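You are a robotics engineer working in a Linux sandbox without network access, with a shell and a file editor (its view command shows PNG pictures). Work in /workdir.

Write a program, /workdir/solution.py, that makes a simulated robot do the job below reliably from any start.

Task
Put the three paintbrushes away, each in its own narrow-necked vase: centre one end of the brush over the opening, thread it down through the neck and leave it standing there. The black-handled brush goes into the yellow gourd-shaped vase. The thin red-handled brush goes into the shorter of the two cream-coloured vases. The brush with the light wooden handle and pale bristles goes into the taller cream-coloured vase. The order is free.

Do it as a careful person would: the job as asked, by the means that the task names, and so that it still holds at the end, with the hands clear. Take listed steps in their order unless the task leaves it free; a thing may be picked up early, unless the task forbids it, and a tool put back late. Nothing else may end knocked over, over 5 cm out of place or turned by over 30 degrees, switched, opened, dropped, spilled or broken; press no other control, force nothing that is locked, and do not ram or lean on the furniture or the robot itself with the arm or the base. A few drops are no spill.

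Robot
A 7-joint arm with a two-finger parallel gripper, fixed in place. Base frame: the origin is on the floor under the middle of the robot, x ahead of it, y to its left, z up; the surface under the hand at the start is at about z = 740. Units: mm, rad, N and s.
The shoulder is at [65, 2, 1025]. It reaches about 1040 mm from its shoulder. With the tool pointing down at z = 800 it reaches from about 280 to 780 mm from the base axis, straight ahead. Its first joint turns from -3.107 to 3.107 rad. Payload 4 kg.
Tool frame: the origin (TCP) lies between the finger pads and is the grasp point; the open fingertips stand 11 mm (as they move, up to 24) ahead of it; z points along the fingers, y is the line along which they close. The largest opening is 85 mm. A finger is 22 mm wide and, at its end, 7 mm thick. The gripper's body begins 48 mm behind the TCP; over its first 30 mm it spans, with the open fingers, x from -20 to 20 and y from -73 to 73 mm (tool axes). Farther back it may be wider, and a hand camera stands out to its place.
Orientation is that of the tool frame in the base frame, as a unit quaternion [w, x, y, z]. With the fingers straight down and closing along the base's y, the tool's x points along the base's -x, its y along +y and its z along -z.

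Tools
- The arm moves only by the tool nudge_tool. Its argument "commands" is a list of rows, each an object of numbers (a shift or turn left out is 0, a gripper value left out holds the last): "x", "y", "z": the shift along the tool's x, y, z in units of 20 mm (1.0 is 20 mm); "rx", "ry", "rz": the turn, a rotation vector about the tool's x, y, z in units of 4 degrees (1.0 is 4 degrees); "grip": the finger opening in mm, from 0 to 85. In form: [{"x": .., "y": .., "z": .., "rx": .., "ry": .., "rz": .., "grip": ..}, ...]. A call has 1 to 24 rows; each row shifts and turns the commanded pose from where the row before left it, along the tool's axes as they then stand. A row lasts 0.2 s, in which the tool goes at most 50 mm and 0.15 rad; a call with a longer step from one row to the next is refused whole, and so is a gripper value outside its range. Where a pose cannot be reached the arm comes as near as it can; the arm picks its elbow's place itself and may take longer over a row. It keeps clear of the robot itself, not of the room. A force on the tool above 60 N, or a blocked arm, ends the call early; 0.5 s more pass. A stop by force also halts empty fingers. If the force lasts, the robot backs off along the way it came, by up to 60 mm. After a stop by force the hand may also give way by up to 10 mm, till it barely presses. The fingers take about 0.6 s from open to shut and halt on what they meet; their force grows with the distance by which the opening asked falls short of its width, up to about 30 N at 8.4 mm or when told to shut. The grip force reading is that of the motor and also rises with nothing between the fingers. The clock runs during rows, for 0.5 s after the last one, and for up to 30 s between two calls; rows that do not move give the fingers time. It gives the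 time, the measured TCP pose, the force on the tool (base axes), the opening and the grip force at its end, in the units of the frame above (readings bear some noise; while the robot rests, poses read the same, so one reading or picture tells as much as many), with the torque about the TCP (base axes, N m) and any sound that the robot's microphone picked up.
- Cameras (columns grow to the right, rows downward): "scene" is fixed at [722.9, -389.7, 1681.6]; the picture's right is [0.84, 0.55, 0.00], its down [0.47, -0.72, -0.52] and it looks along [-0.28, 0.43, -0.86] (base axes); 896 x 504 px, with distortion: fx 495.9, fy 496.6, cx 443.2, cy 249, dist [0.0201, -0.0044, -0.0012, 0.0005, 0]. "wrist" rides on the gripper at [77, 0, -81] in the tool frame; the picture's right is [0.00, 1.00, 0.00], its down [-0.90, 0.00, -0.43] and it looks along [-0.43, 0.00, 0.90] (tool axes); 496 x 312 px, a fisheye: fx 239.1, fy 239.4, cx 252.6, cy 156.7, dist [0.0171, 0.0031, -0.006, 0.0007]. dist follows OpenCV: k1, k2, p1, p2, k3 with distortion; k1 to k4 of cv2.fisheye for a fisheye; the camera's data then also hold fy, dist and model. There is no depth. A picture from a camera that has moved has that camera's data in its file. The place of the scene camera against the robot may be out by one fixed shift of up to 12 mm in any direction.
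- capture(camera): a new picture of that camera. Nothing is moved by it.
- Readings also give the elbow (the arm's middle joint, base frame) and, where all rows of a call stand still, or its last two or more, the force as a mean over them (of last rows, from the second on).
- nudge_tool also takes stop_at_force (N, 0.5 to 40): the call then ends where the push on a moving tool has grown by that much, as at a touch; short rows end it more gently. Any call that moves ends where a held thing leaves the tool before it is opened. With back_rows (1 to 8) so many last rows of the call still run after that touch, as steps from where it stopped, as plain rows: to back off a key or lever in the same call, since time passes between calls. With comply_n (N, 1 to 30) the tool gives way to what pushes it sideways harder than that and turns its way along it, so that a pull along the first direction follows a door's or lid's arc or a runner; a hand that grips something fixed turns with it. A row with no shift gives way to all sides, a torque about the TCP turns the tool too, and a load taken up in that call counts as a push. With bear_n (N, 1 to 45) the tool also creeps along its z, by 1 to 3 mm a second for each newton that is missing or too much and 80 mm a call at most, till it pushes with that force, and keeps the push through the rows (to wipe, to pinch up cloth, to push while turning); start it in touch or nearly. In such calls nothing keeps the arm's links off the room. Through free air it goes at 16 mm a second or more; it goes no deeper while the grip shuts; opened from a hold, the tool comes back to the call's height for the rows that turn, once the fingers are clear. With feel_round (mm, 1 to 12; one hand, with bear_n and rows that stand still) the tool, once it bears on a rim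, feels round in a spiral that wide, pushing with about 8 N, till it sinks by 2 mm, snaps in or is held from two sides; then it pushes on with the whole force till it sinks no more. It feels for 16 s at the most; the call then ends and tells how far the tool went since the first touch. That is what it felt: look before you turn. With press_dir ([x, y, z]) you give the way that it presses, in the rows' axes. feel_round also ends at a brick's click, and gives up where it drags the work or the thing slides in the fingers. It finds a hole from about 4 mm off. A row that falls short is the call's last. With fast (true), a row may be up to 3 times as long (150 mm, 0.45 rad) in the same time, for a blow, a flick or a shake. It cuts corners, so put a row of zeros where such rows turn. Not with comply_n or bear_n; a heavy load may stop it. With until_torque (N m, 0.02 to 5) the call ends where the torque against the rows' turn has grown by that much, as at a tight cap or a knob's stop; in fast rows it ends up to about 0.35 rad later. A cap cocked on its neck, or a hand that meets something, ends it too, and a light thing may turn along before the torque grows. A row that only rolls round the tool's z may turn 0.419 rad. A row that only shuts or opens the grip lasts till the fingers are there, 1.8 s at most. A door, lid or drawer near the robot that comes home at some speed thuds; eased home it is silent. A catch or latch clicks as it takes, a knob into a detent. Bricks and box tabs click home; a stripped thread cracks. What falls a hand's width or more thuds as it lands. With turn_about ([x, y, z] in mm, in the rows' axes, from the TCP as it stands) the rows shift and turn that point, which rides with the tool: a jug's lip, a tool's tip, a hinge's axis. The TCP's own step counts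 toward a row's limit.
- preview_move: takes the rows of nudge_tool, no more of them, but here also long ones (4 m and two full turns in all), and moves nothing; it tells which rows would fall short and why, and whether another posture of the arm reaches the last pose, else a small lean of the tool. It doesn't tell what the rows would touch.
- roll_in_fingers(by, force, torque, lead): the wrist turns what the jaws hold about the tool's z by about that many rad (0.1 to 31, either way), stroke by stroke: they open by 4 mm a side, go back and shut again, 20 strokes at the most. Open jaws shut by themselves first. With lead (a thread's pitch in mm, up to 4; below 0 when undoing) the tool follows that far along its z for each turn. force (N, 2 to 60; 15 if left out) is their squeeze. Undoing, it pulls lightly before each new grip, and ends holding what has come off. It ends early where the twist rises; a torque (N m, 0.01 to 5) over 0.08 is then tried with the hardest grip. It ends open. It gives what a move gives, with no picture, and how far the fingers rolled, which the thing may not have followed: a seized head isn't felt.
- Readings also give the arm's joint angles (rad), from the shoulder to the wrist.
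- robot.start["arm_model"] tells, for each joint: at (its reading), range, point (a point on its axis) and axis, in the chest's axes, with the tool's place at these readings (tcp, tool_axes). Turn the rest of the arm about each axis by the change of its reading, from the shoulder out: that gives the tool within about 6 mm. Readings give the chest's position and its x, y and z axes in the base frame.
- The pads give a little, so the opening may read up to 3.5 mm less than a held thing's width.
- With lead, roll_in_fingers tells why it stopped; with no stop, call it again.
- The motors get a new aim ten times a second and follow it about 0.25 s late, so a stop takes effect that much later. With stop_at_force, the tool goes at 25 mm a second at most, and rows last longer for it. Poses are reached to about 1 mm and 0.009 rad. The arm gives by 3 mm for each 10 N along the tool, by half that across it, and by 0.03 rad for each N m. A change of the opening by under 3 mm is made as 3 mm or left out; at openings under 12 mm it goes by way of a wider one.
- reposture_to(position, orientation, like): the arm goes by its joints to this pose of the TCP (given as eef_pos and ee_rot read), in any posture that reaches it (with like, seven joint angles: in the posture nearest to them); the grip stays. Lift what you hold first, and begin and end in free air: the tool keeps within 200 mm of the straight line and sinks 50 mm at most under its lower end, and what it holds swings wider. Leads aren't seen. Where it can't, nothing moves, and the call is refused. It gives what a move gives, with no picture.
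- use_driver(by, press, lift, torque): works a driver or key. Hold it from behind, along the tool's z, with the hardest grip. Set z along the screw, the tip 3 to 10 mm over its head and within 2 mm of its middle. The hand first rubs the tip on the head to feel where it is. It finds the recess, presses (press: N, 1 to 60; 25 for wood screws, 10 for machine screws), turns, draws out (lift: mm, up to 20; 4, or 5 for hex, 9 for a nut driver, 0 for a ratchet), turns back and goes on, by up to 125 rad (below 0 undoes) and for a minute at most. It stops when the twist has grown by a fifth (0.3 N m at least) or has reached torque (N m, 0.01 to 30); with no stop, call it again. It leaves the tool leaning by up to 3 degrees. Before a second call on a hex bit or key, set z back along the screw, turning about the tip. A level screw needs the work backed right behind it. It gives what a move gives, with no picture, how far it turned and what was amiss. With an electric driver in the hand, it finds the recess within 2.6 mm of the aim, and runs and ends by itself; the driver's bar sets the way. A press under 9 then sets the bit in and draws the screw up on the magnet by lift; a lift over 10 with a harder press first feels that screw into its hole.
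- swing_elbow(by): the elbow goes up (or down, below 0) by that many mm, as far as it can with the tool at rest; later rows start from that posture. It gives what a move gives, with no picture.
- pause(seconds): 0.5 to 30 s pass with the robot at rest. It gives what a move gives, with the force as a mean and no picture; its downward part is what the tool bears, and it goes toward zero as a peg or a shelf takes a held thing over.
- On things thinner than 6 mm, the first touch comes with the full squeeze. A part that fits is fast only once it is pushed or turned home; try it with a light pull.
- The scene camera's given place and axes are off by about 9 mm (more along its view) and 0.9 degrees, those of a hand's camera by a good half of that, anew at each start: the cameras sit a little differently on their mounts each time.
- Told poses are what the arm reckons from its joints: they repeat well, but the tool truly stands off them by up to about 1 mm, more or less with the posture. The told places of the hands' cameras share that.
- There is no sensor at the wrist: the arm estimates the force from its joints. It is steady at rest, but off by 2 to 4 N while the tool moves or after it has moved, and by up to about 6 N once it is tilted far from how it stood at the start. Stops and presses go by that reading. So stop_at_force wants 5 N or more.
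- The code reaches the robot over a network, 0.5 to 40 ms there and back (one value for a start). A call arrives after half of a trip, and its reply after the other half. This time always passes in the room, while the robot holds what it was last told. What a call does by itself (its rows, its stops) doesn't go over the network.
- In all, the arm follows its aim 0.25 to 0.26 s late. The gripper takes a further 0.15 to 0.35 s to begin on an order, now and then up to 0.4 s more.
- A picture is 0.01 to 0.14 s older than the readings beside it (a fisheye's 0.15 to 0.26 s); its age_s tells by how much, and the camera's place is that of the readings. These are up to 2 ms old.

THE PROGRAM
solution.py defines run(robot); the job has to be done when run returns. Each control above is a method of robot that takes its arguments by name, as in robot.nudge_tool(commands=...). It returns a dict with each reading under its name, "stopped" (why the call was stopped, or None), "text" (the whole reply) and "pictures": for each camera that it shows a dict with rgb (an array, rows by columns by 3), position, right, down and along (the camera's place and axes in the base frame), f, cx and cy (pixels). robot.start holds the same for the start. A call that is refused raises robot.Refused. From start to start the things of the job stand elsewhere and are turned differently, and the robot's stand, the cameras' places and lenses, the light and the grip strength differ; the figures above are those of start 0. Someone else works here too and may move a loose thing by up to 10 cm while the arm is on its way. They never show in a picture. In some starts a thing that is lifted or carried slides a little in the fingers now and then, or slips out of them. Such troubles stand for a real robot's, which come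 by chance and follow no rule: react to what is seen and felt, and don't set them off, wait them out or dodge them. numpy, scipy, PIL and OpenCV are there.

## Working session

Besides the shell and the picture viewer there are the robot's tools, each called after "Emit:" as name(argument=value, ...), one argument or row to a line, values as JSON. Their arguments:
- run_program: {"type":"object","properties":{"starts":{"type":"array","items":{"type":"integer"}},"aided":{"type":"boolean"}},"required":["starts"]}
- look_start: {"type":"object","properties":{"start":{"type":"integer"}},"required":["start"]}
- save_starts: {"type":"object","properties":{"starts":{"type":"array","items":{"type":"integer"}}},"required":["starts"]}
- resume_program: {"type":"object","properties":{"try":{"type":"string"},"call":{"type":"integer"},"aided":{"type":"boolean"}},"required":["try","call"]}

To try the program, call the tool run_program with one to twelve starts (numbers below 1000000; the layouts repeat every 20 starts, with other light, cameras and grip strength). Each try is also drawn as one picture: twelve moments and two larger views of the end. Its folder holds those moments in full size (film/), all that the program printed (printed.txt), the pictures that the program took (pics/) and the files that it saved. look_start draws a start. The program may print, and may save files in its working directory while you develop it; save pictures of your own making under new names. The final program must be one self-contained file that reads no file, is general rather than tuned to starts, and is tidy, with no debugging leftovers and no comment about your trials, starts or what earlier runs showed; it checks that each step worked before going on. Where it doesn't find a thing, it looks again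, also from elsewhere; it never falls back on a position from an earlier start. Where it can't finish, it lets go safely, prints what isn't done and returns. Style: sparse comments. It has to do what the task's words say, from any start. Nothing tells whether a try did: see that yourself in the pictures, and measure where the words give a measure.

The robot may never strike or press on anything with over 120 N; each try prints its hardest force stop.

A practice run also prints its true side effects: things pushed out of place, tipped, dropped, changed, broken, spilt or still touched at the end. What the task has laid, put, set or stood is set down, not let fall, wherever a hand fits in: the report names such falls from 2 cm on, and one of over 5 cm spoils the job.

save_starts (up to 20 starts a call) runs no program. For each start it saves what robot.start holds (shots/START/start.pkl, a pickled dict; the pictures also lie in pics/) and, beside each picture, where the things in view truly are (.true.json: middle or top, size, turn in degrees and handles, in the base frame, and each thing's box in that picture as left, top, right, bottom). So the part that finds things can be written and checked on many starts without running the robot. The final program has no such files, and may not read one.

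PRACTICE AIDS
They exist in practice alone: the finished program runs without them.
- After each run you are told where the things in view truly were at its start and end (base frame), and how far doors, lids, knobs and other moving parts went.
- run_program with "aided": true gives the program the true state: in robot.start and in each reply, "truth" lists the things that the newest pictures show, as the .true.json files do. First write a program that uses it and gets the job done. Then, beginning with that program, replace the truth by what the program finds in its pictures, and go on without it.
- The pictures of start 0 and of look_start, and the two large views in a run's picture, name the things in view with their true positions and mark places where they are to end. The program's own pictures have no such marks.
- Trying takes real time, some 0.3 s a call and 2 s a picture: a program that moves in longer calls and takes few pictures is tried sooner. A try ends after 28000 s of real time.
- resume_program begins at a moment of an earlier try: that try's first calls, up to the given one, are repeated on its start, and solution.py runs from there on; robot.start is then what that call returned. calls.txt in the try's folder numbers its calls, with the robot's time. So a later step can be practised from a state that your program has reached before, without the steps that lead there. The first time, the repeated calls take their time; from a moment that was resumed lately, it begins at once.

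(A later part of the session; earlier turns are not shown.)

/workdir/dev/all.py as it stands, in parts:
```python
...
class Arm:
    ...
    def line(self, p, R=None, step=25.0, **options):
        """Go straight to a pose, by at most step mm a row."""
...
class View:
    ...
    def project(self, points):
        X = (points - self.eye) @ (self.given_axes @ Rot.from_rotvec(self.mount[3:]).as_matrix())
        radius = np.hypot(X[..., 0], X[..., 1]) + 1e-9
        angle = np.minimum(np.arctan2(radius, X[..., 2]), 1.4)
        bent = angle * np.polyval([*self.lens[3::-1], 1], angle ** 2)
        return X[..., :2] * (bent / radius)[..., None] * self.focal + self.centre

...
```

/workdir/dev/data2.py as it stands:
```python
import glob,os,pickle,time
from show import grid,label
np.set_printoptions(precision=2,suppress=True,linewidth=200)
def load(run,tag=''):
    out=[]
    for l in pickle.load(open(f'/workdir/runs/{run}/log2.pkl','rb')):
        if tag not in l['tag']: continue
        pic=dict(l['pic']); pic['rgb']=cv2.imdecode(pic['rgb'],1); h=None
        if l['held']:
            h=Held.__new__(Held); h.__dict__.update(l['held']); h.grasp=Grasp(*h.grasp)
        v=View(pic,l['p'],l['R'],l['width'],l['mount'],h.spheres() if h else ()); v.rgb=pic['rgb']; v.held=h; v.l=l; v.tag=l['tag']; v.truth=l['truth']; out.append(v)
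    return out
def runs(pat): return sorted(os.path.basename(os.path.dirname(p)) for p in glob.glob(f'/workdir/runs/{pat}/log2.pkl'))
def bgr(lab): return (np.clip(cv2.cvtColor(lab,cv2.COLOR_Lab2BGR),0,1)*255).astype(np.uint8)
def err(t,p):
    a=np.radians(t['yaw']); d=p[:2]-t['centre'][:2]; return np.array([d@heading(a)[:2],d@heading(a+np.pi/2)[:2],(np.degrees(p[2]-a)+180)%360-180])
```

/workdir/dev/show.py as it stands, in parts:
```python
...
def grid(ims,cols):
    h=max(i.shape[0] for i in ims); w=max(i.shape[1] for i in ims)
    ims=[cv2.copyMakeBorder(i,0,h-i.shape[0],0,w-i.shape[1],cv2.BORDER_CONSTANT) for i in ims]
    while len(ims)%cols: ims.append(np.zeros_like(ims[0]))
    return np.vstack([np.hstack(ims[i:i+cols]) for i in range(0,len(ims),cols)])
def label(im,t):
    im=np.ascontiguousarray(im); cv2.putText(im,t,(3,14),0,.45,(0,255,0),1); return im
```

```bash
cd /workdir/runs; ls 007_start21 007_start21/film; cat 007_start28/notes.txt | cut -c1-200 | head -120
```

```text
007_start21:
calls.txt
film
film.png
log2.pkl
notes.txt
pics
printed.txt
solution.py

007_start21/film:
00_0s.png
01_22s.png
02_49s.png
03_68s.png
04_85s.png
05_115s.png
06_135s.png
07_171s.png
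08_202s.png
09_238s.png
10_295s.png
11_343s.png
  42.7 vase gourd vase [589.  -31.5] [-1.  -0.5]
  42.7 vase short cream vase [ 547.9 -222.9] [-1.1  1.1]
  42.7 vase tall cream vase [441.9 198.6] [-0.1 -0.4]
  42.7 find red brush (641, 1081) 0.55 [ 2.6  2.4 -0.3] next 0.23
  42.7 find wooden brush (641, 1081) 0.62 [-0.3 -0.6 -0.4] next 0.38
  42.7 find black brush (641, 1081) 0.34 [ 0.3  0.9 -0.9] next 0.26
  42.7 mount [ 2.3 -0.7 -7.1 -0.3 -0.5  0.2] 8
  42.7 ===== wooden brush
  50.4 hover wooden brush (120.0, 1, 12) [ 0.2  0.6  0.   1.5 -0.3  1.  -1.5]
  51.5 find wooden brush (461, 461) 0.54 [-1.1 -3.7  0.3] next 0.14
  54.5 moved wooden brush [550.0, 184.0, 746.0] [515.0, 213.0, 746.0] -80.0 4
  56.3 moved wooden brush [515.0, 213.0, 746.0] [492.0, 232.0, 746.0] -78.0 2
  59.4 stop stopped in row 12: the force on the tool changed by as much as was asked; the commanded pose now lies on the r [549.9, 165.7, 764.0] [-0.3, 0.4, 1.1]
  61.2 find wooden brush (461, 461) 0.26 [135.3 -56.7 136.3] next 0.13
  61.2 CHEAT wooden brush
  61.2 PRINT wooden brush: it does not show between the fingers
  71.2 find wooden brush (461, 461) 0.51 [ 0.8 -1.5  0.9] next 0.26
  72.8 hover wooden brush None [ 0.7  0.6  0.   1.4  0.3  1.2 -1.6]
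  72.8 PRINT wooden brush: the hand cannot get at it
  79.0 find wooden brush (461, 461) 0.55 [ 0.4 -1.2  0.7] next 0.26
  80.6 hover wooden brush None [ 0.9  0.5  0.   1.4  0.3  1.2 -1.8]
  80.6 PRINT wooden brush: the hand cannot get at it
  86.9 find wooden brush (461, 461) 0.54 [ 0.3 -1.1  0.6] next 0.26
  88.4 hover wooden brush None [ 0.9  0.5  0.   1.4  0.3  1.2 -1.8]
  88.4 PRINT wooden brush: the hand cannot get at it
  94.9 find wooden brush (461, 461) 0.55 [ 0.5 -1.1  0.7] next 0.26
  96.7 hover wooden brush None [ 0.9  0.5  0.   1.4  0.3  1.2 -1.8]
  96.7 PRINT wooden brush: the hand cannot get at it
 103.2 find wooden brush (461, 461) 0.54 [ 0.4 -1.   0.7] next 0.26
 104.7 hover wooden brush None [ 0.9  0.5  0.   1.4  0.3  1.2 -1.7]
 104.7 PRINT wooden brush: the hand cannot get at it
 111.2 find wooden brush (461, 461) 0.54 [ 0.1 -1.2  0.7] next 0.25
 112.7 hover wooden brush None [ 0.9  0.5  0.   1.4  0.3  1.2 -1.7]
 112.7 PRINT wooden brush: the hand cannot get at it
 119.0 find wooden brush (461, 461) 0.55 [ 0.1 -1.1  0.7] next 0.27
 120.5 hover wooden brush None [ 0.9  0.5  0.1  1.4  0.3  1.2 -1.7]
 120.5 PRINT wooden brush: the hand cannot get at it
 120.5 end wooden brush [ 50.  33. -69.] 2
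 120.5 ===== red brush
 124.8 hover red brush (135.0, -1, -12) [-0.2  0.8  0.1  1.2  0.1  1.  -0.8]
 125.8 find red brush (461, 461) 0.56 [2.4 3.3 0.4] next 0.27
 135.8 find red brush (461, 461) 0.56 [3.2 3.1 0.3] next 0.30
 137.2 moved red brush [677.0, -194.0, 744.0] [673.0, -197.0, 745.0] 123.0 1
 140.3 picked red brush 9.1
 150.5 lower True [-0.9 -0.2  0. ]
 153.1 laid {'red brush': array([590. , 260. ,   2.1]), 'black brush': array([433.4,  38.1,   3.9])}
 163.9 hover red brush (132, 1, 22) [0.7 0.8 0.  1.2 0.4 1.2 1.3]
 164.9 find red brush (461, 461) 0.61 [-3.9 -0.3  0. ] next 0.29
 172.7 stop stopped in row 13: the force on the tool changed by as much as was asked; the commanded pose now lies on the r [579.2, 281.0, 765.3] [2.8, 0.3, 2.3]
 174.5 find red brush (461, 461) 0.45 [-3.  -1.3  0.3] next 0.31
 179.1 picked red brush 9.1
 194.2 tip 27.97 angle 26.8 was 22.0 skew 0.015 centre err [ 4.2  1.2 -4.2] tilt 90
 203.6 tip 24.58 angle 29.6 was 26.8 skew 0.018 centre err [ 3.9  0.9 -4.6] tilt 85
 203.6 mouth short cream vase (np.float64(1.4356722189448212), array([3., 1.]), array([3. , 0.8])) [3.  0.8]
 203.6 vase short cream vase [ 550.9 -222.2] [1.9 1.8]
 207.8 lower True [-0.2  0.7 -0.6]
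 210.3 lower True [-0.6  0.2  0.5]
 212.7 lower True [-0.4  0.   0.5]
 215.7 vase short cream vase [ 550.9 -222.2] [1.9 1.8]
 219.4 end red brush [ 7.  6. 58.] 72
 219.4 ===== black brush
 233.6 hover black brush (152, 1, 17) [-0.2  0.2  0.1  2.3  2.6 -0.5  1.4]
 234.7 find black brush (461, 461) 0.21 [ 101.8  -37.7 -137.6] next 0.18
 234.7 CHEAT black brush
 242.0 stop stopped in row 9: the force on the tool changed by as much as was asked; the commanded pose now lies on the ro [388.9, 0.1, 765.3] [-0.2, -0.3, -0.2]
 243.7 find black brush (461, 461) 0.29 [ 14.1   4.  179.7] next 0.27
 243.7 CHEAT black brush
 248.5 picked black brush 12.0
 265.2 tip 61.85 angle 15.4 was 17.2 skew 0.009 centre err [ 1.2 -0.4 -0.2] tilt 89
 265.2 mouth gourd vase (np.float64(1.1654275551608215), array([2., 2.]), array([1.8, 1.8])) [1.8 1.8]
 265.2 vase gourd vase [590.8 -29.7] [0.8 1.3]
 269.8 lower True [-0.4 -0.8  0.3]
 272.7 lower True [ 0.7 -1.  -0.9]
 275.2 lower True [ 1.  -0.8  0.2]
 277.7 vase gourd vase [590.8 -29.7] [0.8 1.3]
 281.3 end black brush [ 2. -4. 25.] 92
 320.0 change gourd vase 0.55 [59.1 65.  52.5 33.8 54.7]
 320.0 change short cream vase 0.58 [75.8 58.1 38.6]
 320.0 change tall cream vase 0.04 [13.   3.9  1.4]
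 320.0 vase gourd vase [590.8 -29.7] [0.8 1.3]
 320.0 vase short cream vase [ 550.9 -222.2] [1.9 1.8]
 320.0 vase tall cream vase [441.9 198.6] [-0.1 -0.4]
 320.0 find red brush (641, 1081) 0.20 [550.3 520.7  51.3] next 0.13
 320.0 find wooden brush (641, 1081) 0.54 [ 0.9 -0.1  0.3] next 0.38
 320.0 find black brush (641, 1081) 0.27 [-386.7   86.4  -10.6] next 0.27
 320.0 ===== wooden brush
 322.9 hover wooden brush None [ 0.6  0.5  0.1  1.1  0.3  1.5 -1.4]
 322.9 PRINT wooden brush: the hand cannot get at it
 329.8 find wooden brush (461, 461) 0.55 [ 0.4 -1.4  0.7] next 0.25
 331.3 hover wooden brush None [ 0.9  0.5  0.   1.4  0.3  1.2 -1.7]
 331.3 PRINT wooden brush: the hand cannot get at it
 337.4 find wooden brush (461, 461) 0.55 [ 0.7 -1.2  0.9] next 0.25
 338.9 hover wooden brush None [ 0.9  0.5  0.   1.4  0.3  1.2 -1.7]
 338.9 PRINT wooden brush: the hand cannot get at it
 345.0 find wooden brush (461, 461) 0.55 [ 0.  -1.1  0.9] next 0.26
 346.6 hover wooden brush None [ 0.9  0.5  0.   1.4  0.3  1.2 -1.7]
 346.6 PRINT wooden brush: the hand cannot get at it
 352.7 find wooden brush (461, 461) 0.56 [-0.2 -0.9  0.7] next 0.25
 354.2 hover wooden brush None [ 0.9  0.5  0.   1.4  0.3  1.2 -1.7]
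 354.2 PRINT wooden brush: the hand cannot get at it
 360.4 find wooden brush (461, 461) 0.55 [-0.1 -1.3  0.9] next 0.25
 361.9 hover wooden brush None [ 0.9  0.5  0.   1.4  0.3  1.2 -1.7]
 361.9 PRINT wooden brush: the hand cannot get at it
 368.3 find wooden brush (461, 461) 0.57 [-0.1 -1.3  0.7] next 0.26
 369.8 hover wooden brush None [ 0.9  0.5  0.   1.4  0.3  1.2 -1.7]
 369.8 PRINT wooden brush: the hand cannot get at it
 375.9 find wooden brush (461, 461) 0.55 [-0.1 -1.4  0.7] next 0.25
 377.4 hover wooden brush None [ 0.9  0.5  0.   1.4  0.3  1.2 -1.7]
 377.4 PRINT wooden brush: the hand cannot get at it
 377.4 end wooden brush [ 50.  33. -69.] 2
 420.4 change gourd vase 0.47 [47.5 44.4 51.2 40.  51.6]
 420.4 change short cream vase 0.57 [65.6 57.2 39.7]
 420.4 change tall cream vase 0.00 [0.5 0.  0.5]
 420.4 vase gourd vase [590.8 -29.7] [0.8 1.3]
 420.4 vase short cream vase [ 550.9 -222.2] [1.9 1.8]
 420.4 vase tall cream vase [441.9 198.6] [-0.1 -0.4]
 420.4 find red brush (641, 1081) 0.18 [ 555.3  527.  -127. ] next 0.13
 420.4 find wooden brush (641, 1081) 0.55 [ 0.1 -0.8  0.6] next 0.38
 420.4 find black brush (641, 1081) 0.28 [-384.8   85.7  -10.6] next 0.24
 420.4 PRINT Not done: the wooden brush is not in the tall cream vase.
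```

```bash
cd /workdir/dev; cat show.py u1.py; cat > v1.py <<'E'
exec(open('all.py').read()); exec(open('data2.py').read())
vs=[v for v in load('007_start21','line_up') if v.held.name=='red brush']
ims=[]
for v in vs:
    im=cv2.resize(v.rgb[20:170,190:315,::-1],None,fx=3,fy=3,interpolation=cv2.INTER_CUBIC)
    ims.append(im)
cv2.imwrite('../m0.png',np.vstack([np.hstack(ims[:4]),np.hstack(ims[4:8])]))
E
python v1.py
```

```text
import pickle,cv2,numpy as np,sys
def grid(ims,cols):
    h=max(i.shape[0] for i in ims); w=max(i.shape[1] for i in ims)
    ims=[cv2.copyMakeBorder(i,0,h-i.shape[0],0,w-i.shape[1],cv2.BORDER_CONSTANT) for i in ims]
    while len(ims)%cols: ims.append(np.zeros_like(ims[0]))
    return np.vstack([np.hstack(ims[i:i+cols]) for i in range(0,len(ims),cols)])
def label(im,t):
    im=np.ascontiguousarray(im); cv2.putText(im,t,(3,14),0,.45,(0,255,0),1); return im
exec(open('all.py').read()); exec(open('data2.py').read())
import sys
ims=[]
for run in [r for p in sys.argv[2:] for r in runs(p)]:
    V=[v for v in load(run,'line_up') if 'seek' not in v.tag]
    while len(V)>=4:
        if np.ptp([v.l['time'] for v in V[:4]])>9: V=V[1:]; continue
        S=V[:4]; V=V[4:]; h=S[0].held
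        if sys.argv[1] not in h.name: continue
        s,w=h.find_tip(S); v=S[-1]
        row=[S[1].rgb[...,::-1],np.dstack([(np.clip(h.dbg,0,1)*255).astype(np.uint8)]*3)]
        row=[cv2.resize(x[205:312,234:272],None,fx=2.6,fy=2.6,interpolation=cv2.INTER_CUBIC) for x in row]
        u=(v.project(v.p+v.R@(h.pinch+w*h.grasp.along))-[234,205]+.5)*2.6
        for r in row: cv2.line(r,tuple((u+[6,0]).astype(int)),tuple((u+[20,0]).astype(int)),(0,0,255),1); cv2.line(r,tuple((u+[0,6]).astype(int)),tuple((u+[0,20]).astype(int)),(0,0,255),1)
        ims.append(label(np.hstack(row),f'{run[9:]} t{v.l["time"]:.0f} s{s:.0f} a{np.degrees(np.arcsin(w[2])):.0f} k{w[1]*1000:.0f}'))
for i in range(0,len(ims),32): cv2.imwrite(f'../m{i//32}.png',grid(ims[i:i+32],8))
print(len(ims))
```

View /workdir/m0.png

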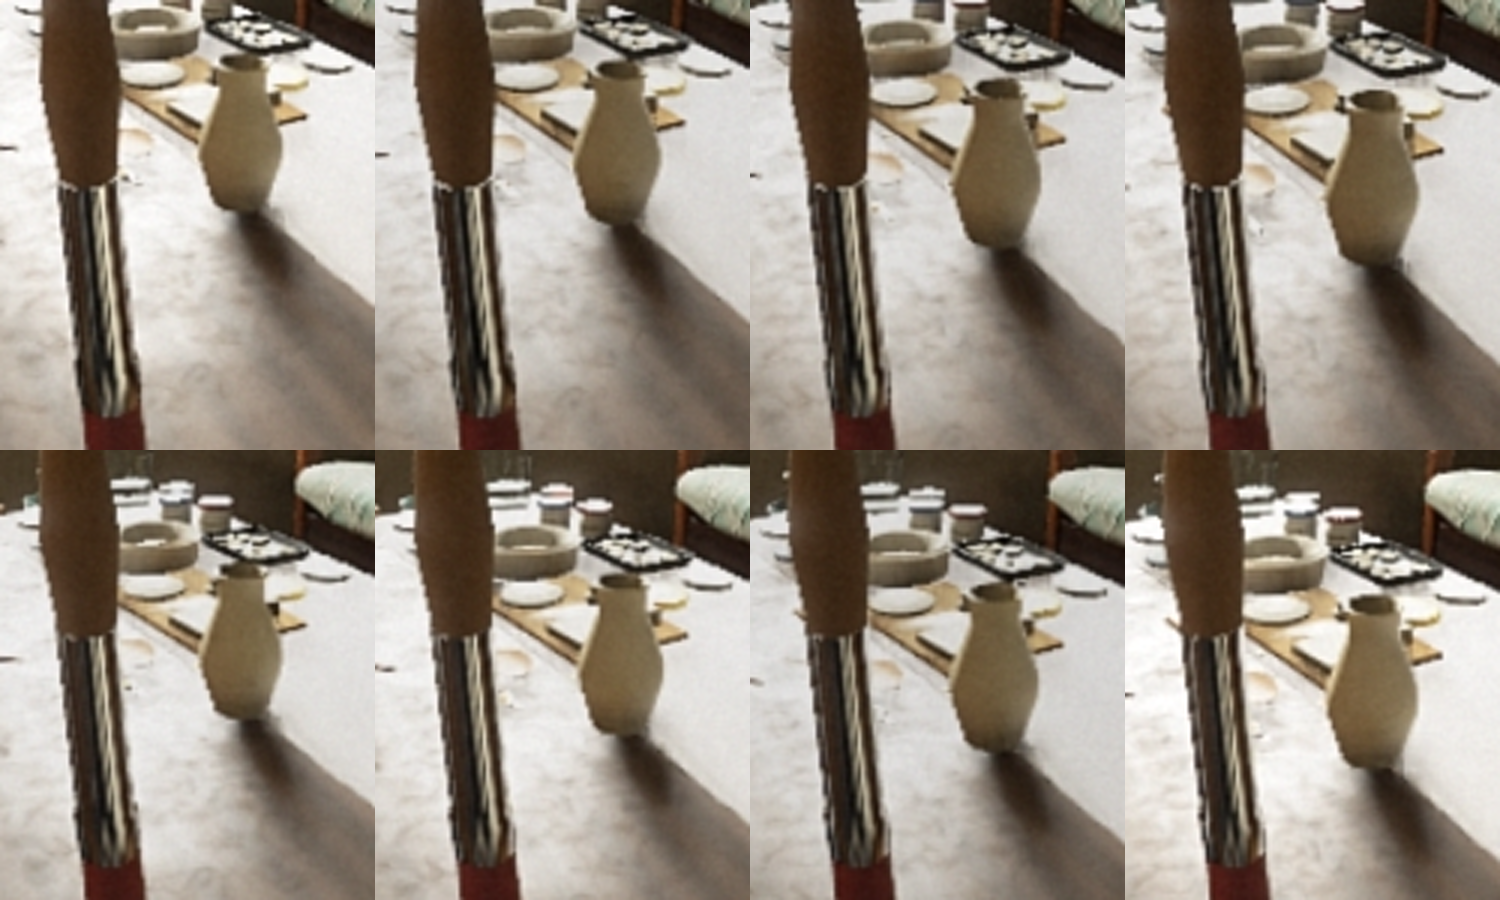

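```bash
cd /workdir/dev; cat > v1.py <<'E'
exec(open('all.py').read()); exec(open('data2.py').read())
vs=[v for v in load('007_start21','line_up') if v.held.name=='red brush']
ims=[]
for v in vs:
    im=cv2.resize(v.rgb[190:312,205:300,::-1],None,fx=4,fy=4,interpolation=cv2.INTER_CUBIC)
    ims.append(im)
cv2.imwrite('../m0.png',np.vstack([np.hstack(ims[:4]),np.hstack(ims[4:8])]))
E
python v1.py
```

```text
(no output)
```

View /workdir/m0.png

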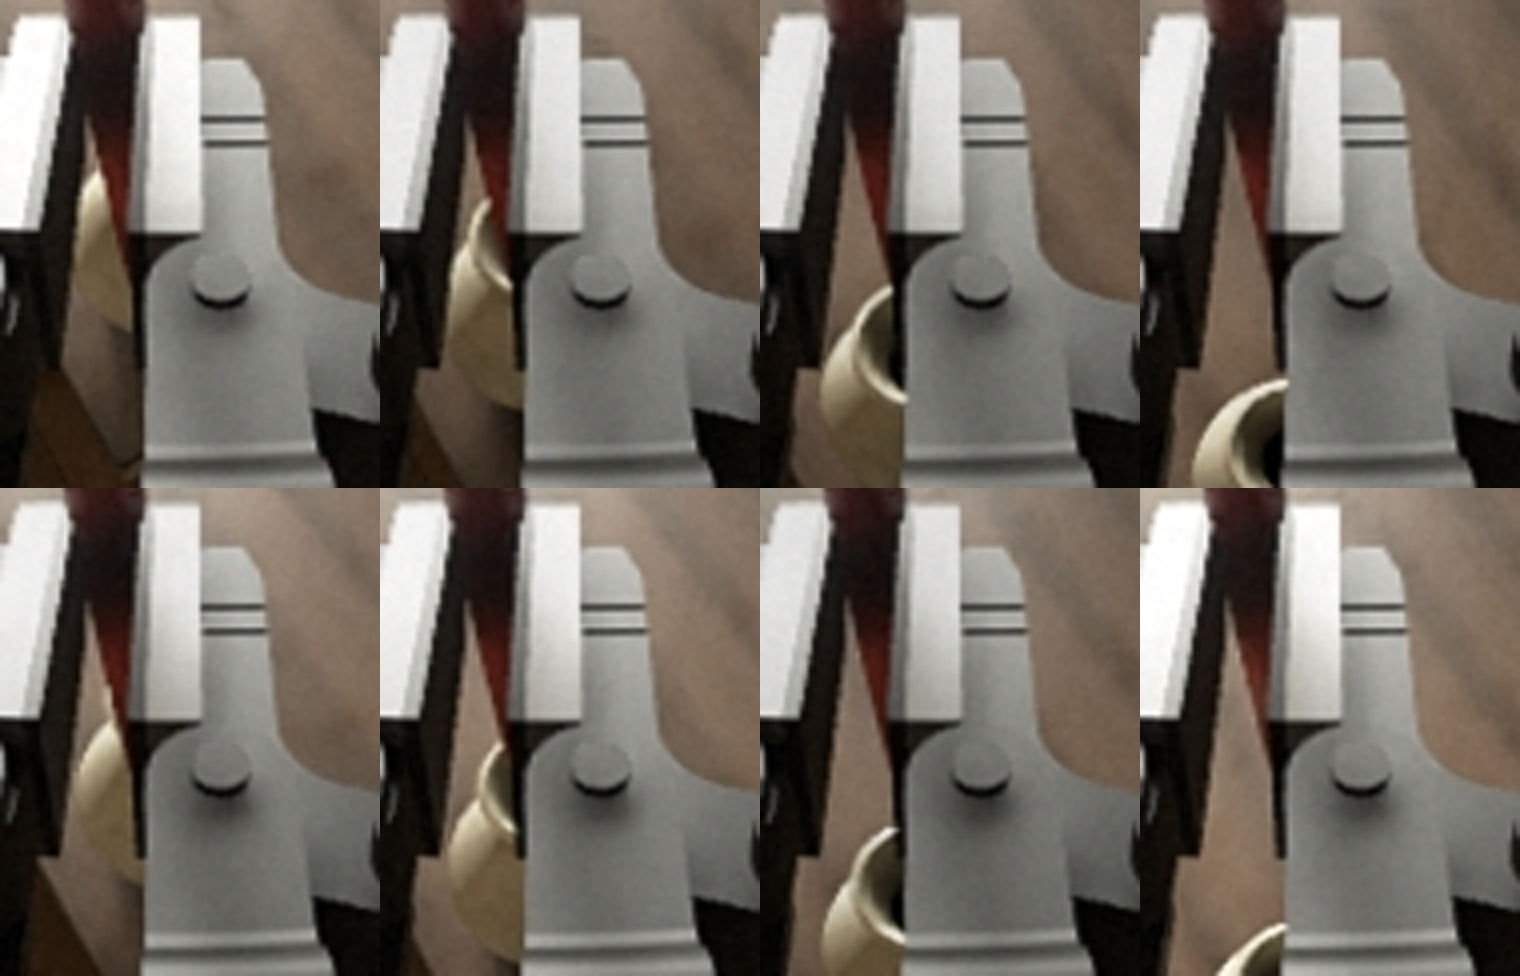

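```bash
cd /workdir/runs; for r in 006* 007*; do echo "== $r $(grep mount $r/notes.txt | cut -c8-)"; grep -E "=====|tip |picked" $r/notes.txt | awk '/=====/{n=$3} /picked/{printf "   picked %s t=%s w=%s\n",$3,$1,$5} /tip/{t=$NF; printf "      %s t=%s score %s found %s planned %s true %.1f  ", n,$1,$3,$5,$7,$7+t-90; for(i=8;i<NF-1;i++) printf "%s ",$i; print ""}' | grep -v picked; done
```

```text
== 006_start0 mount [ -0.8 -14.2  -3.3  -0.8  -0.2  -0.3] 3
      black t=473.4 score 0.40 found 27.5 planned 23.7 true 19.7  skew 0.000 centre err [-2.1 -0.4 -3.9] 
      black t=484.9 score 0.41 found 26.5 planned 27.5 true 19.5  skew 0.025 centre err [-2.5 -1.5 -3.3] 
== 006_start1 mount [ 6.3 -0.2  2.1 -0.   0.6  0.4] 8
      black t=81.8 score 0.57 found 22.0 planned 23.5 true 20.5  skew 0.015 centre err [ 2.1 -0. 1.1] 
      red t=136.9 score 0.07 found 36.5 planned 23.5 true 21.5  skew -0.015 centre err [ 1.2 -0.3 -3.3] 
      red t=136.9 score red found its planned was true -90.0  
      red t=146.3 score 0.09 found 42.0 planned 23.5 true 21.5  skew -0.020 centre err [-0.9 0.3 -5.1] 
      red t=146.3 score red found its planned was true -90.0  
      red t=193.4 score 0.27 found 23.0 planned 23.8 true 21.8  skew 0.030 centre err [-0.4 -0.7 2.7] 
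      wooden t=276.9 score 0.62 found 21.5 planned 24.0 true 21.0  skew -0.005 centre err [-0.6 0.7 2.7] 
== 006_start2 mount [ 3.   3.4  7.1  0.3  0.1 -0.2] 3
      black t=60.3 score 0.53 found 23.0 planned 23.6 true 19.6  skew 0.005 centre err [-0. 0.2 -1.5] 
      red t=418.4 score 0.52 found 33.0 planned 23.7 true 21.7  skew -0.005 centre err [-10.4 -0.8 1.7] 
      red t=428.4 score 0.63 found 28.5 planned 33.0 true 22.0  skew 0.005 centre err [-9.4 -0.5 3.4] 
      red t=437.6 score 0.56 found 29.5 planned 28.5 true 22.5  skew 0.005 centre err [-9.5 -0.8 2.7] 
      red t=455.3 score 0.62 found 17.5 planned 29.5 true 9.5  skew 0.005 centre err [-9.4 -0.1 0.6] 
      red t=467.2 score 0.57 found 17.5 planned 17.5 true 9.5  skew 0.005 centre err [-9.7 -0.7 0.7] 
      wooden t=697.2 score 0.54 found 21.0 planned 23.9 true 20.9  skew 0.005 centre err [ 0.9 -0.6 1.8] 
== 006_start3 mount [ 0.   0.1 -4.7  0.5 -0.2 -0.1] 3
      red t=52.5 score 0.53 found 34.0 planned 23.3 true 22.3  skew -0.025 centre err [-2. 0.8 -1.4] 
      red t=62.8 score 0.36 found 31.5 planned 34.0 true 22.0  skew -0.030 centre err [-0.7 0.2 -1.7] 
      wooden t=118.3 score 0.52 found 26.0 planned 23.5 true 20.5  skew -0.005 centre err [-4.1 1.1 -1.7] 
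      black t=232.2 score 0.53 found 30.0 planned 24.0 true 25.0  skew 0.000 centre err [-2.8 -0.4 -1.4] 
      black t=242.8 score 0.67 found 29.5 planned 30.0 true 25.0  skew -0.010 centre err [-3.2 0.7 -0.3] 
== 007_start20 mount [ 4.5 -1.1  5.9 -0.3 -0.2  0.2] 8
      red t=104.6 score 23.27 found 22.8 planned 22.0 true 22.0  skew -0.003 centre err [ 1.5 0.8 -1.6] 
      wooden t=187.7 score 59.05 found 20.0 planned 22.3 true 20.3  skew -0.000 centre err [0. 0.1 1.2] 
      black t=272.8 score 56.55 found 19.2 planned 22.1 true 20.1  skew 0.009 centre err [4. 0.1 0.5] 
== 007_start21 mount [ 9.6 -0.7  9.9  0.3  0.2  0.2] 8
      black t=70.3 score 26.91 found 19.2 planned 22.0 true 20.0  skew -0.012 centre err [0.6 0.1 0.8] 
      red t=126.1 score 17.50 found 16.4 planned 21.8 true 21.8  skew 0.012 centre err [2.8 0.2 0.3] 
      red t=135.2 score 14.55 found 14.4 planned 16.4 true 21.4  skew 0.009 centre err [ 3.3 -0.4 0.2] 
      wooden t=218.8 score 47.09 found 17.6 planned 22.1 true 21.1  skew 0.003 centre err [ 0.7 -0.5 3.5] 
      wooden t=228.5 score 63.50 found 20.4 planned 17.6 true 20.6  skew -0.009 centre err [-0.7 -0.1 0.1] 
== 007_start22 mount [-2.5  0.8  1.3 -0.9 -0.2 -0.3] 8
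      black t=77.0 score 58.42 found 19.6 planned 22.0 true 20.0  skew -0.000 centre err [ 1.9 0.3 -0.5] 
      wooden t=126.7 score 66.82 found 19.6 planned 22.3 true 20.3  skew 0.003 centre err [0.8 0.5 1. ] 
      red t=181.4 score 30.90 found 23.6 planned 21.9 true 21.9  skew -0.009 centre err [ 2.1 -0.5 -2.1] 
== 007_start23 mount [ 3.1  0.4 -5.6  0.4 -0.3  0.3] 8
      red t=105.4 score 46.43 found 22.4 planned 21.8 true 21.8  skew -0.000 centre err [ 1.3 -0.8 -1.7] 
      wooden t=160.0 score 44.61 found 27.2 planned 22.0 true 27.0  skew 0.009 centre err [-1.5 0. 2.4] 
      wooden t=169.5 score 49.51 found 27.2 planned 27.2 true 28.2  skew 0.006 centre err [-1.2 -0.3 2.7] 
      black t=252.4 score 65.89 found 20.0 planned 22.1 true 21.1  skew 0.009 centre err [-1.6 -0.8 1.4] 
== 007_start24 mount [ 3.9 -0.5 -3.8 -0.3 -0.2 -0.4] 8
      red t=77.7 score 49.26 found 18.6 planned 16.9 true 16.9  skew 0.024 centre err [-0.1 -0.1 -1.1] 
      black t=132.3 score 59.80 found 19.6 planned 21.7 true 19.7  skew 0.012 centre err [ 1.6 -0.4 -0.6] 
      wooden t=183.0 score 68.67 found 20.0 planned 22.1 true 20.1  skew 0.012 centre err [ 0.4 -0.4 0.9] 
== 007_start25 mount [ 6.2 -2.3 -2.4 -0.4  0.1 -0.2] 8
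      red t=72.1 score 27.54 found 23.0 planned 17.0 true 17.0  skew -0.003 centre err [ 1.4 -0. -2.4] 
      red t=83.5 score 26.48 found 18.6 planned 23.0 true 17.0  skew 0.012 centre err [ 2.3 -0.3 -0.9] 
      red t=92.8 score 26.03 found 22.6 planned 18.6 true 16.6  skew -0.006 centre err [ 1.5 -0.4 -2.7] 
      red t=103.3 score 29.26 found 18.6 planned 22.6 true 17.6  skew 0.006 centre err [ 1.9 -0.8 -1. ] 
      red t=113.9 score 27.74 found 23.0 planned 18.6 true 17.6  skew -0.003 centre err [ 1.9 -0.2 -2.6] 
      red t=123.1 score 26.66 found 18.6 planned 23.0 true 17.0  skew 0.012 centre err [ 2.1 -1.1 -0.8] 
      red t=132.1 score 26.36 found 23.0 planned 18.6 true 16.6  skew -0.003 centre err [ 1.4 -0.2 -2.8] 
      red t=142.8 score 25.43 found 18.6 planned 23.0 true 17.0  skew 0.015 centre err [ 2. -0.7 -1.7] 
      red t=152.0 score 26.00 found 22.6 planned 18.6 true 16.6  skew -0.003 centre err [ 1.5 -0.6 -2.3] 
      red t=163.8 score 27.57 found 20.2 planned 22.6 true 17.6  skew 0.006 centre err [ 2.2 -0.2 -1.5] 
      black t=221.1 score 52.95 found 20.0 planned 22.4 true 20.4  skew -0.000 centre err [1. 0.6 1.4] 
      wooden t=278.4 score 51.81 found 19.6 planned 21.8 true 19.8  skew -0.000 centre err [ 1.1 -1.4 2.4] 
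== 007_start26 mount [ 1.4 -2.  -8.4 -0.7  0.1  0.2] 8
      red t=114.5 score 6.08 found 35.2 planned 21.9 true 28.9  skew -0.006 centre err [ 1.3 0. -3.5] 
      red t=125.1 score 25.86 found 30.4 planned 35.2 true 29.2  skew -0.003 centre err [ 3.9 0.3 -3. ] 
      red t=134.6 score 12.66 found 34.8 planned 30.4 true 28.4  skew -0.003 centre err [ 2.5 0.5 -4.7] 
      red t=144.0 score 19.97 found 30.4 planned 34.8 true 28.8  skew -0.006 centre err [ 3.5 0.2 -3.6] 
      red t=153.8 score 11.90 found 34.4 planned 30.4 true 29.4  skew -0.006 centre err [ 3.1 -0.3 -4.9] 
      black t=204.3 score 41.60 found 21.6 planned 22.0 true 23.0  skew -0.003 centre err [-3. -0.1 3.8] 
      wooden t=262.1 score 45.89 found 28.8 planned 22.0 true 30.0  skew -0.000 centre err [-0.8 -0.5 3.3] 
      wooden t=272.7 score 52.09 found 28.8 planned 28.8 true 29.8  skew -0.000 centre err [-1.6 0. 3.2] 
== 007_start27 mount [ 0.9 -3.2 -6.9  0.  -0.3 -0.2] 8
      red t=77.5 score 50.98 found 23.2 planned 22.1 true 22.1  skew 0.015 centre err [ 2.2 0.2 -0.8] 
      black t=132.7 score 58.94 found 17.6 planned 22.2 true 19.2  skew 0.009 centre err [ 1. -0.7 1.1] 
      black t=142.2 score 58.91 found 18.8 planned 17.6 true 18.6  skew 0.006 centre err [ 0.7 -0.4 -0.6] 
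      wooden t=226.5 score 67.06 found 19.6 planned 22.1 true 20.1  skew -0.000 centre err [ 0.4 -0.2 0.3] 
== 007_start28 mount [ 2.3 -0.7 -7.1 -0.3 -0.5  0.2] 8
      red t=194.2 score 27.97 found 26.8 planned 22.0 true 22.0  skew 0.015 centre err [ 4.2 1.2 -4.2] 
      red t=203.6 score 24.58 found 29.6 planned 26.8 true 21.8  skew 0.018 centre err [ 3.9 0.9 -4.6] 
      black t=265.2 score 61.85 found 15.4 planned 17.2 true 16.2  skew 0.009 centre err [ 1.2 -0.4 -0.2] 
== 007_start29 mount [-1.6  3.4  0.9  0.8  0.5  0.1] 8
      red t=73.8 score 31.46 found 23.6 planned 21.9 true 21.9  skew 0.009 centre err [ 0.7 0.6 -2. ] 
      black t=128.2 score 72.40 found 19.6 planned 22.1 true 20.1  skew -0.000 centre err [ 2.8 -1. -0.6] 
      wooden t=182.3 score 67.76 found 18.8 planned 21.4 true 19.4  skew -0.006 centre err [-0.5 0.3 0.4] 
```

```bash
cd /workdir/dev; cat > v1.py <<'E'
exec(open('all.py').read()); exec(open('data2.py').read())
rows=[]
for run in ['007_start25','007_start26','007_start28','007_start20']:
    vs=[v for v in load(run,'line_up') if v.held.name=='red brush'][:8]
    ims=[]
    for v in vs:
        im=cv2.resize(v.rgb[205:312,228:275,::-1],None,fx=3.6,fy=3.6,interpolation=cv2.INTER_CUBIC)
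        h=v.held; t=v.truth['red brush']['tilt']
        a=np.arcsin(h.way[2])+np.radians(t-90); w=np.array([-np.cos(a),0,np.sin(a)])
        u=(v.project(v.p+v.R@(h.pinch+w*h.grasp.along))-[228,205]+.5)*3.6
        cv2.line(im,tuple((u+[16,0]).astype(int)),tuple((u+[30,0]).astype(int)),(0,0,255),1)
        ims.append(im)
    while len(ims)<8: ims.append(im*0)
    rows.append(np.hstack(ims))
cv2.imwrite('../m0.png',np.vstack(rows))
E
python v1.py
```

```text
(no output)
```

View /workdir/m0.png

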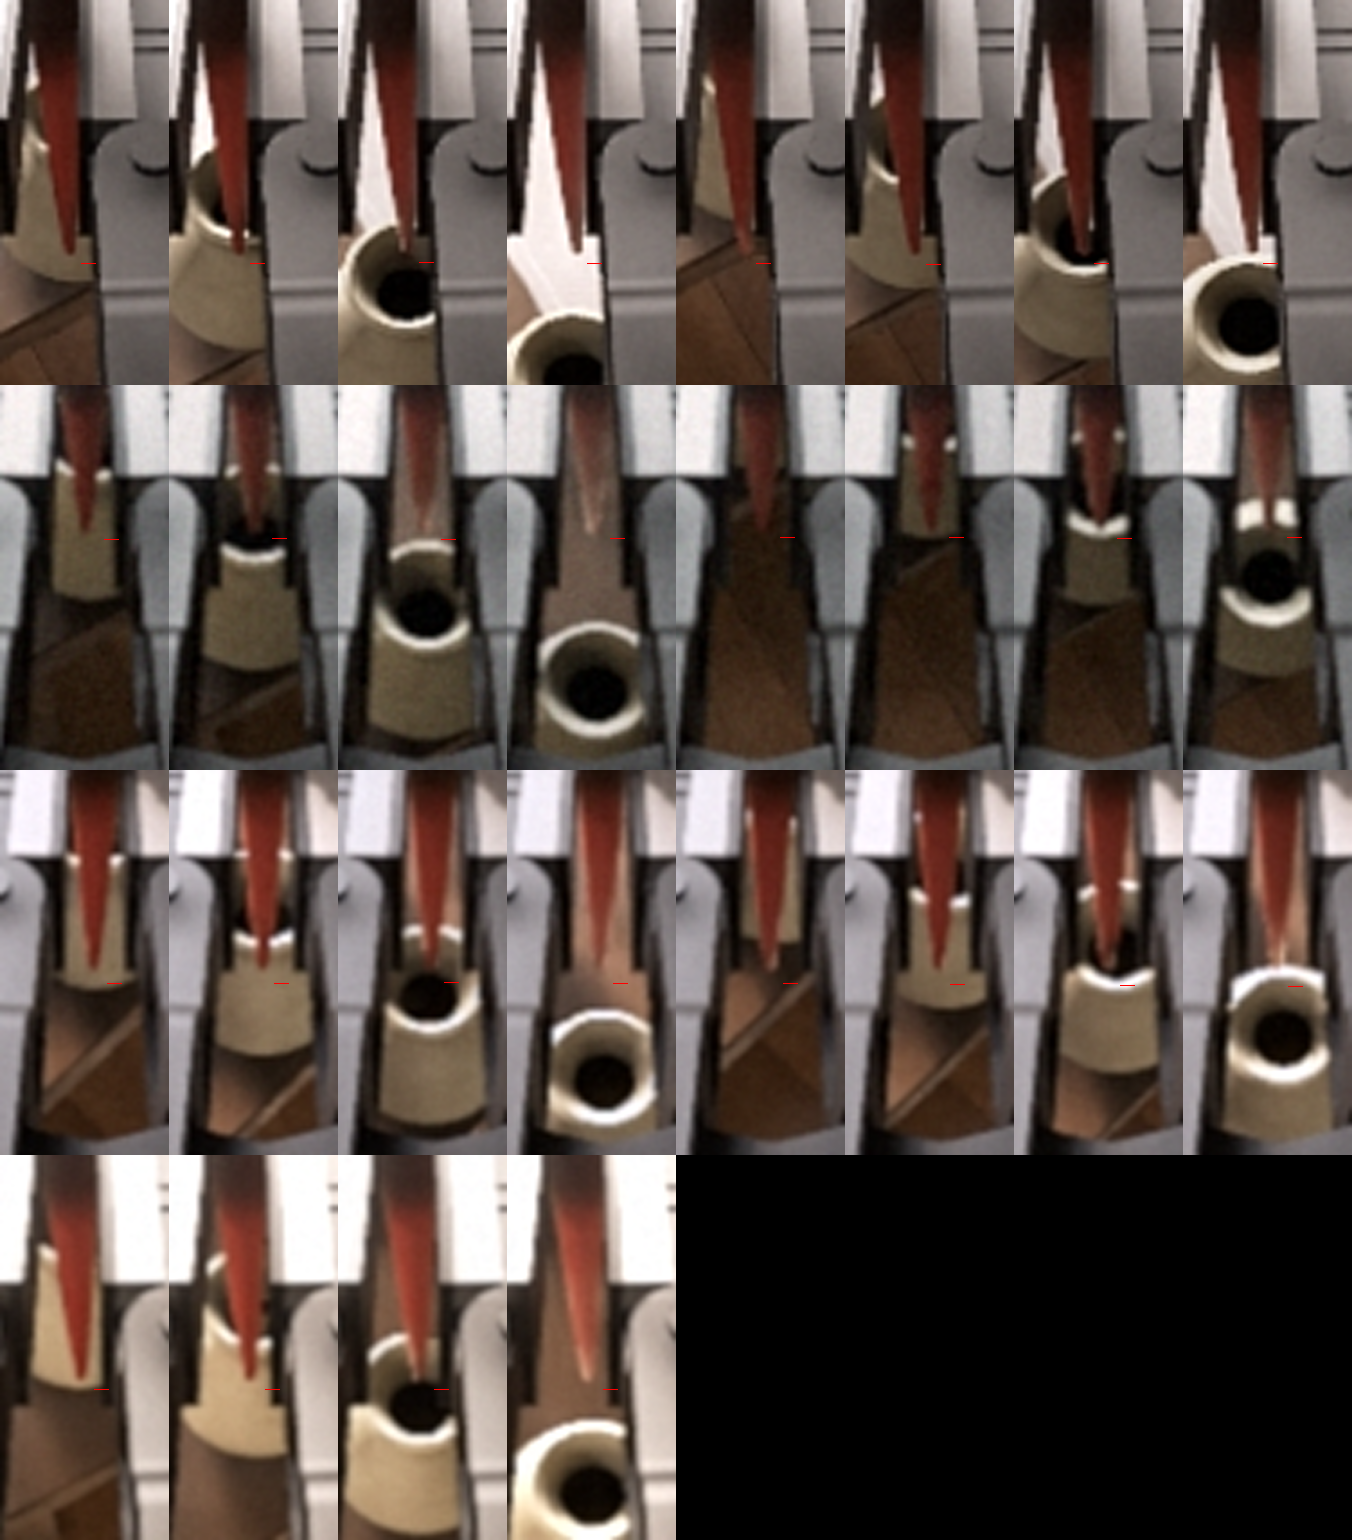

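```bash
cd /workdir/dev; cat > sw.py <<'E'
exec(open('all.py').read()); exec(open('data2.py').read())
def sweeps(pats,name=''):
    for run in [r for p in pats for r in runs(p)]:
        V=[v for v in load(run,'line_up') if 'seek' not in v.tag]
        while len(V)>=4:
            if np.ptp([v.l['time'] for v in V[:4]])>9: V=V[1:]; continue
            S=V[:4]; V=V[4:]; h=S[0].held
            if name in h.name and h.name in S[-1].truth: yield run,S,h,np.degrees(np.arcsin(h.way[2]))+S[-1].truth[h.name]['tilt']-90
E
cat > v2.py <<'E'
exec(open('sw.py').read())
ims=[]
for run,S,h,true in sweeps(['006*','007*'],'red'):
    labs=np.array([v.lab for v in S]); v=S[-1]
    r=labs[...,1]-0.5*labs[...,2]
    rn=r/(labs[...,0]+25)
    row=[np.median([s.rgb[...,::-1] for s in S],0).astype(np.uint8)]+[np.dstack([(np.clip(x,0,1)*255).astype(np.uint8)]*3) for x in (r.mean(0)/25+.2,rn.mean(0)/.4+.2)]
    row=[cv2.resize(x[215:300,234:268],None,fx=2.4,fy=2.4,interpolation=cv2.INTER_CUBIC) for x in row]
    a=np.radians(true); w=np.array([-np.cos(a),0,np.sin(a)])
    u=(v.project(v.p+v.R@(h.pinch+w*h.grasp.along))-[234,215]+.5)*2.4
    for x in row: cv2.line(x,tuple((u+[10,0]).astype(int)),tuple((u+[20,0]).astype(int)),(0,0,255),1)
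    ims.append(label(np.hstack(row),f'{run[9:]} t{v.l["time"]:.0f} {true:.0f}'))
cv2.imwrite('../m0.png',grid(ims,6))
E
python v2.py
```

```text
(no output)
```

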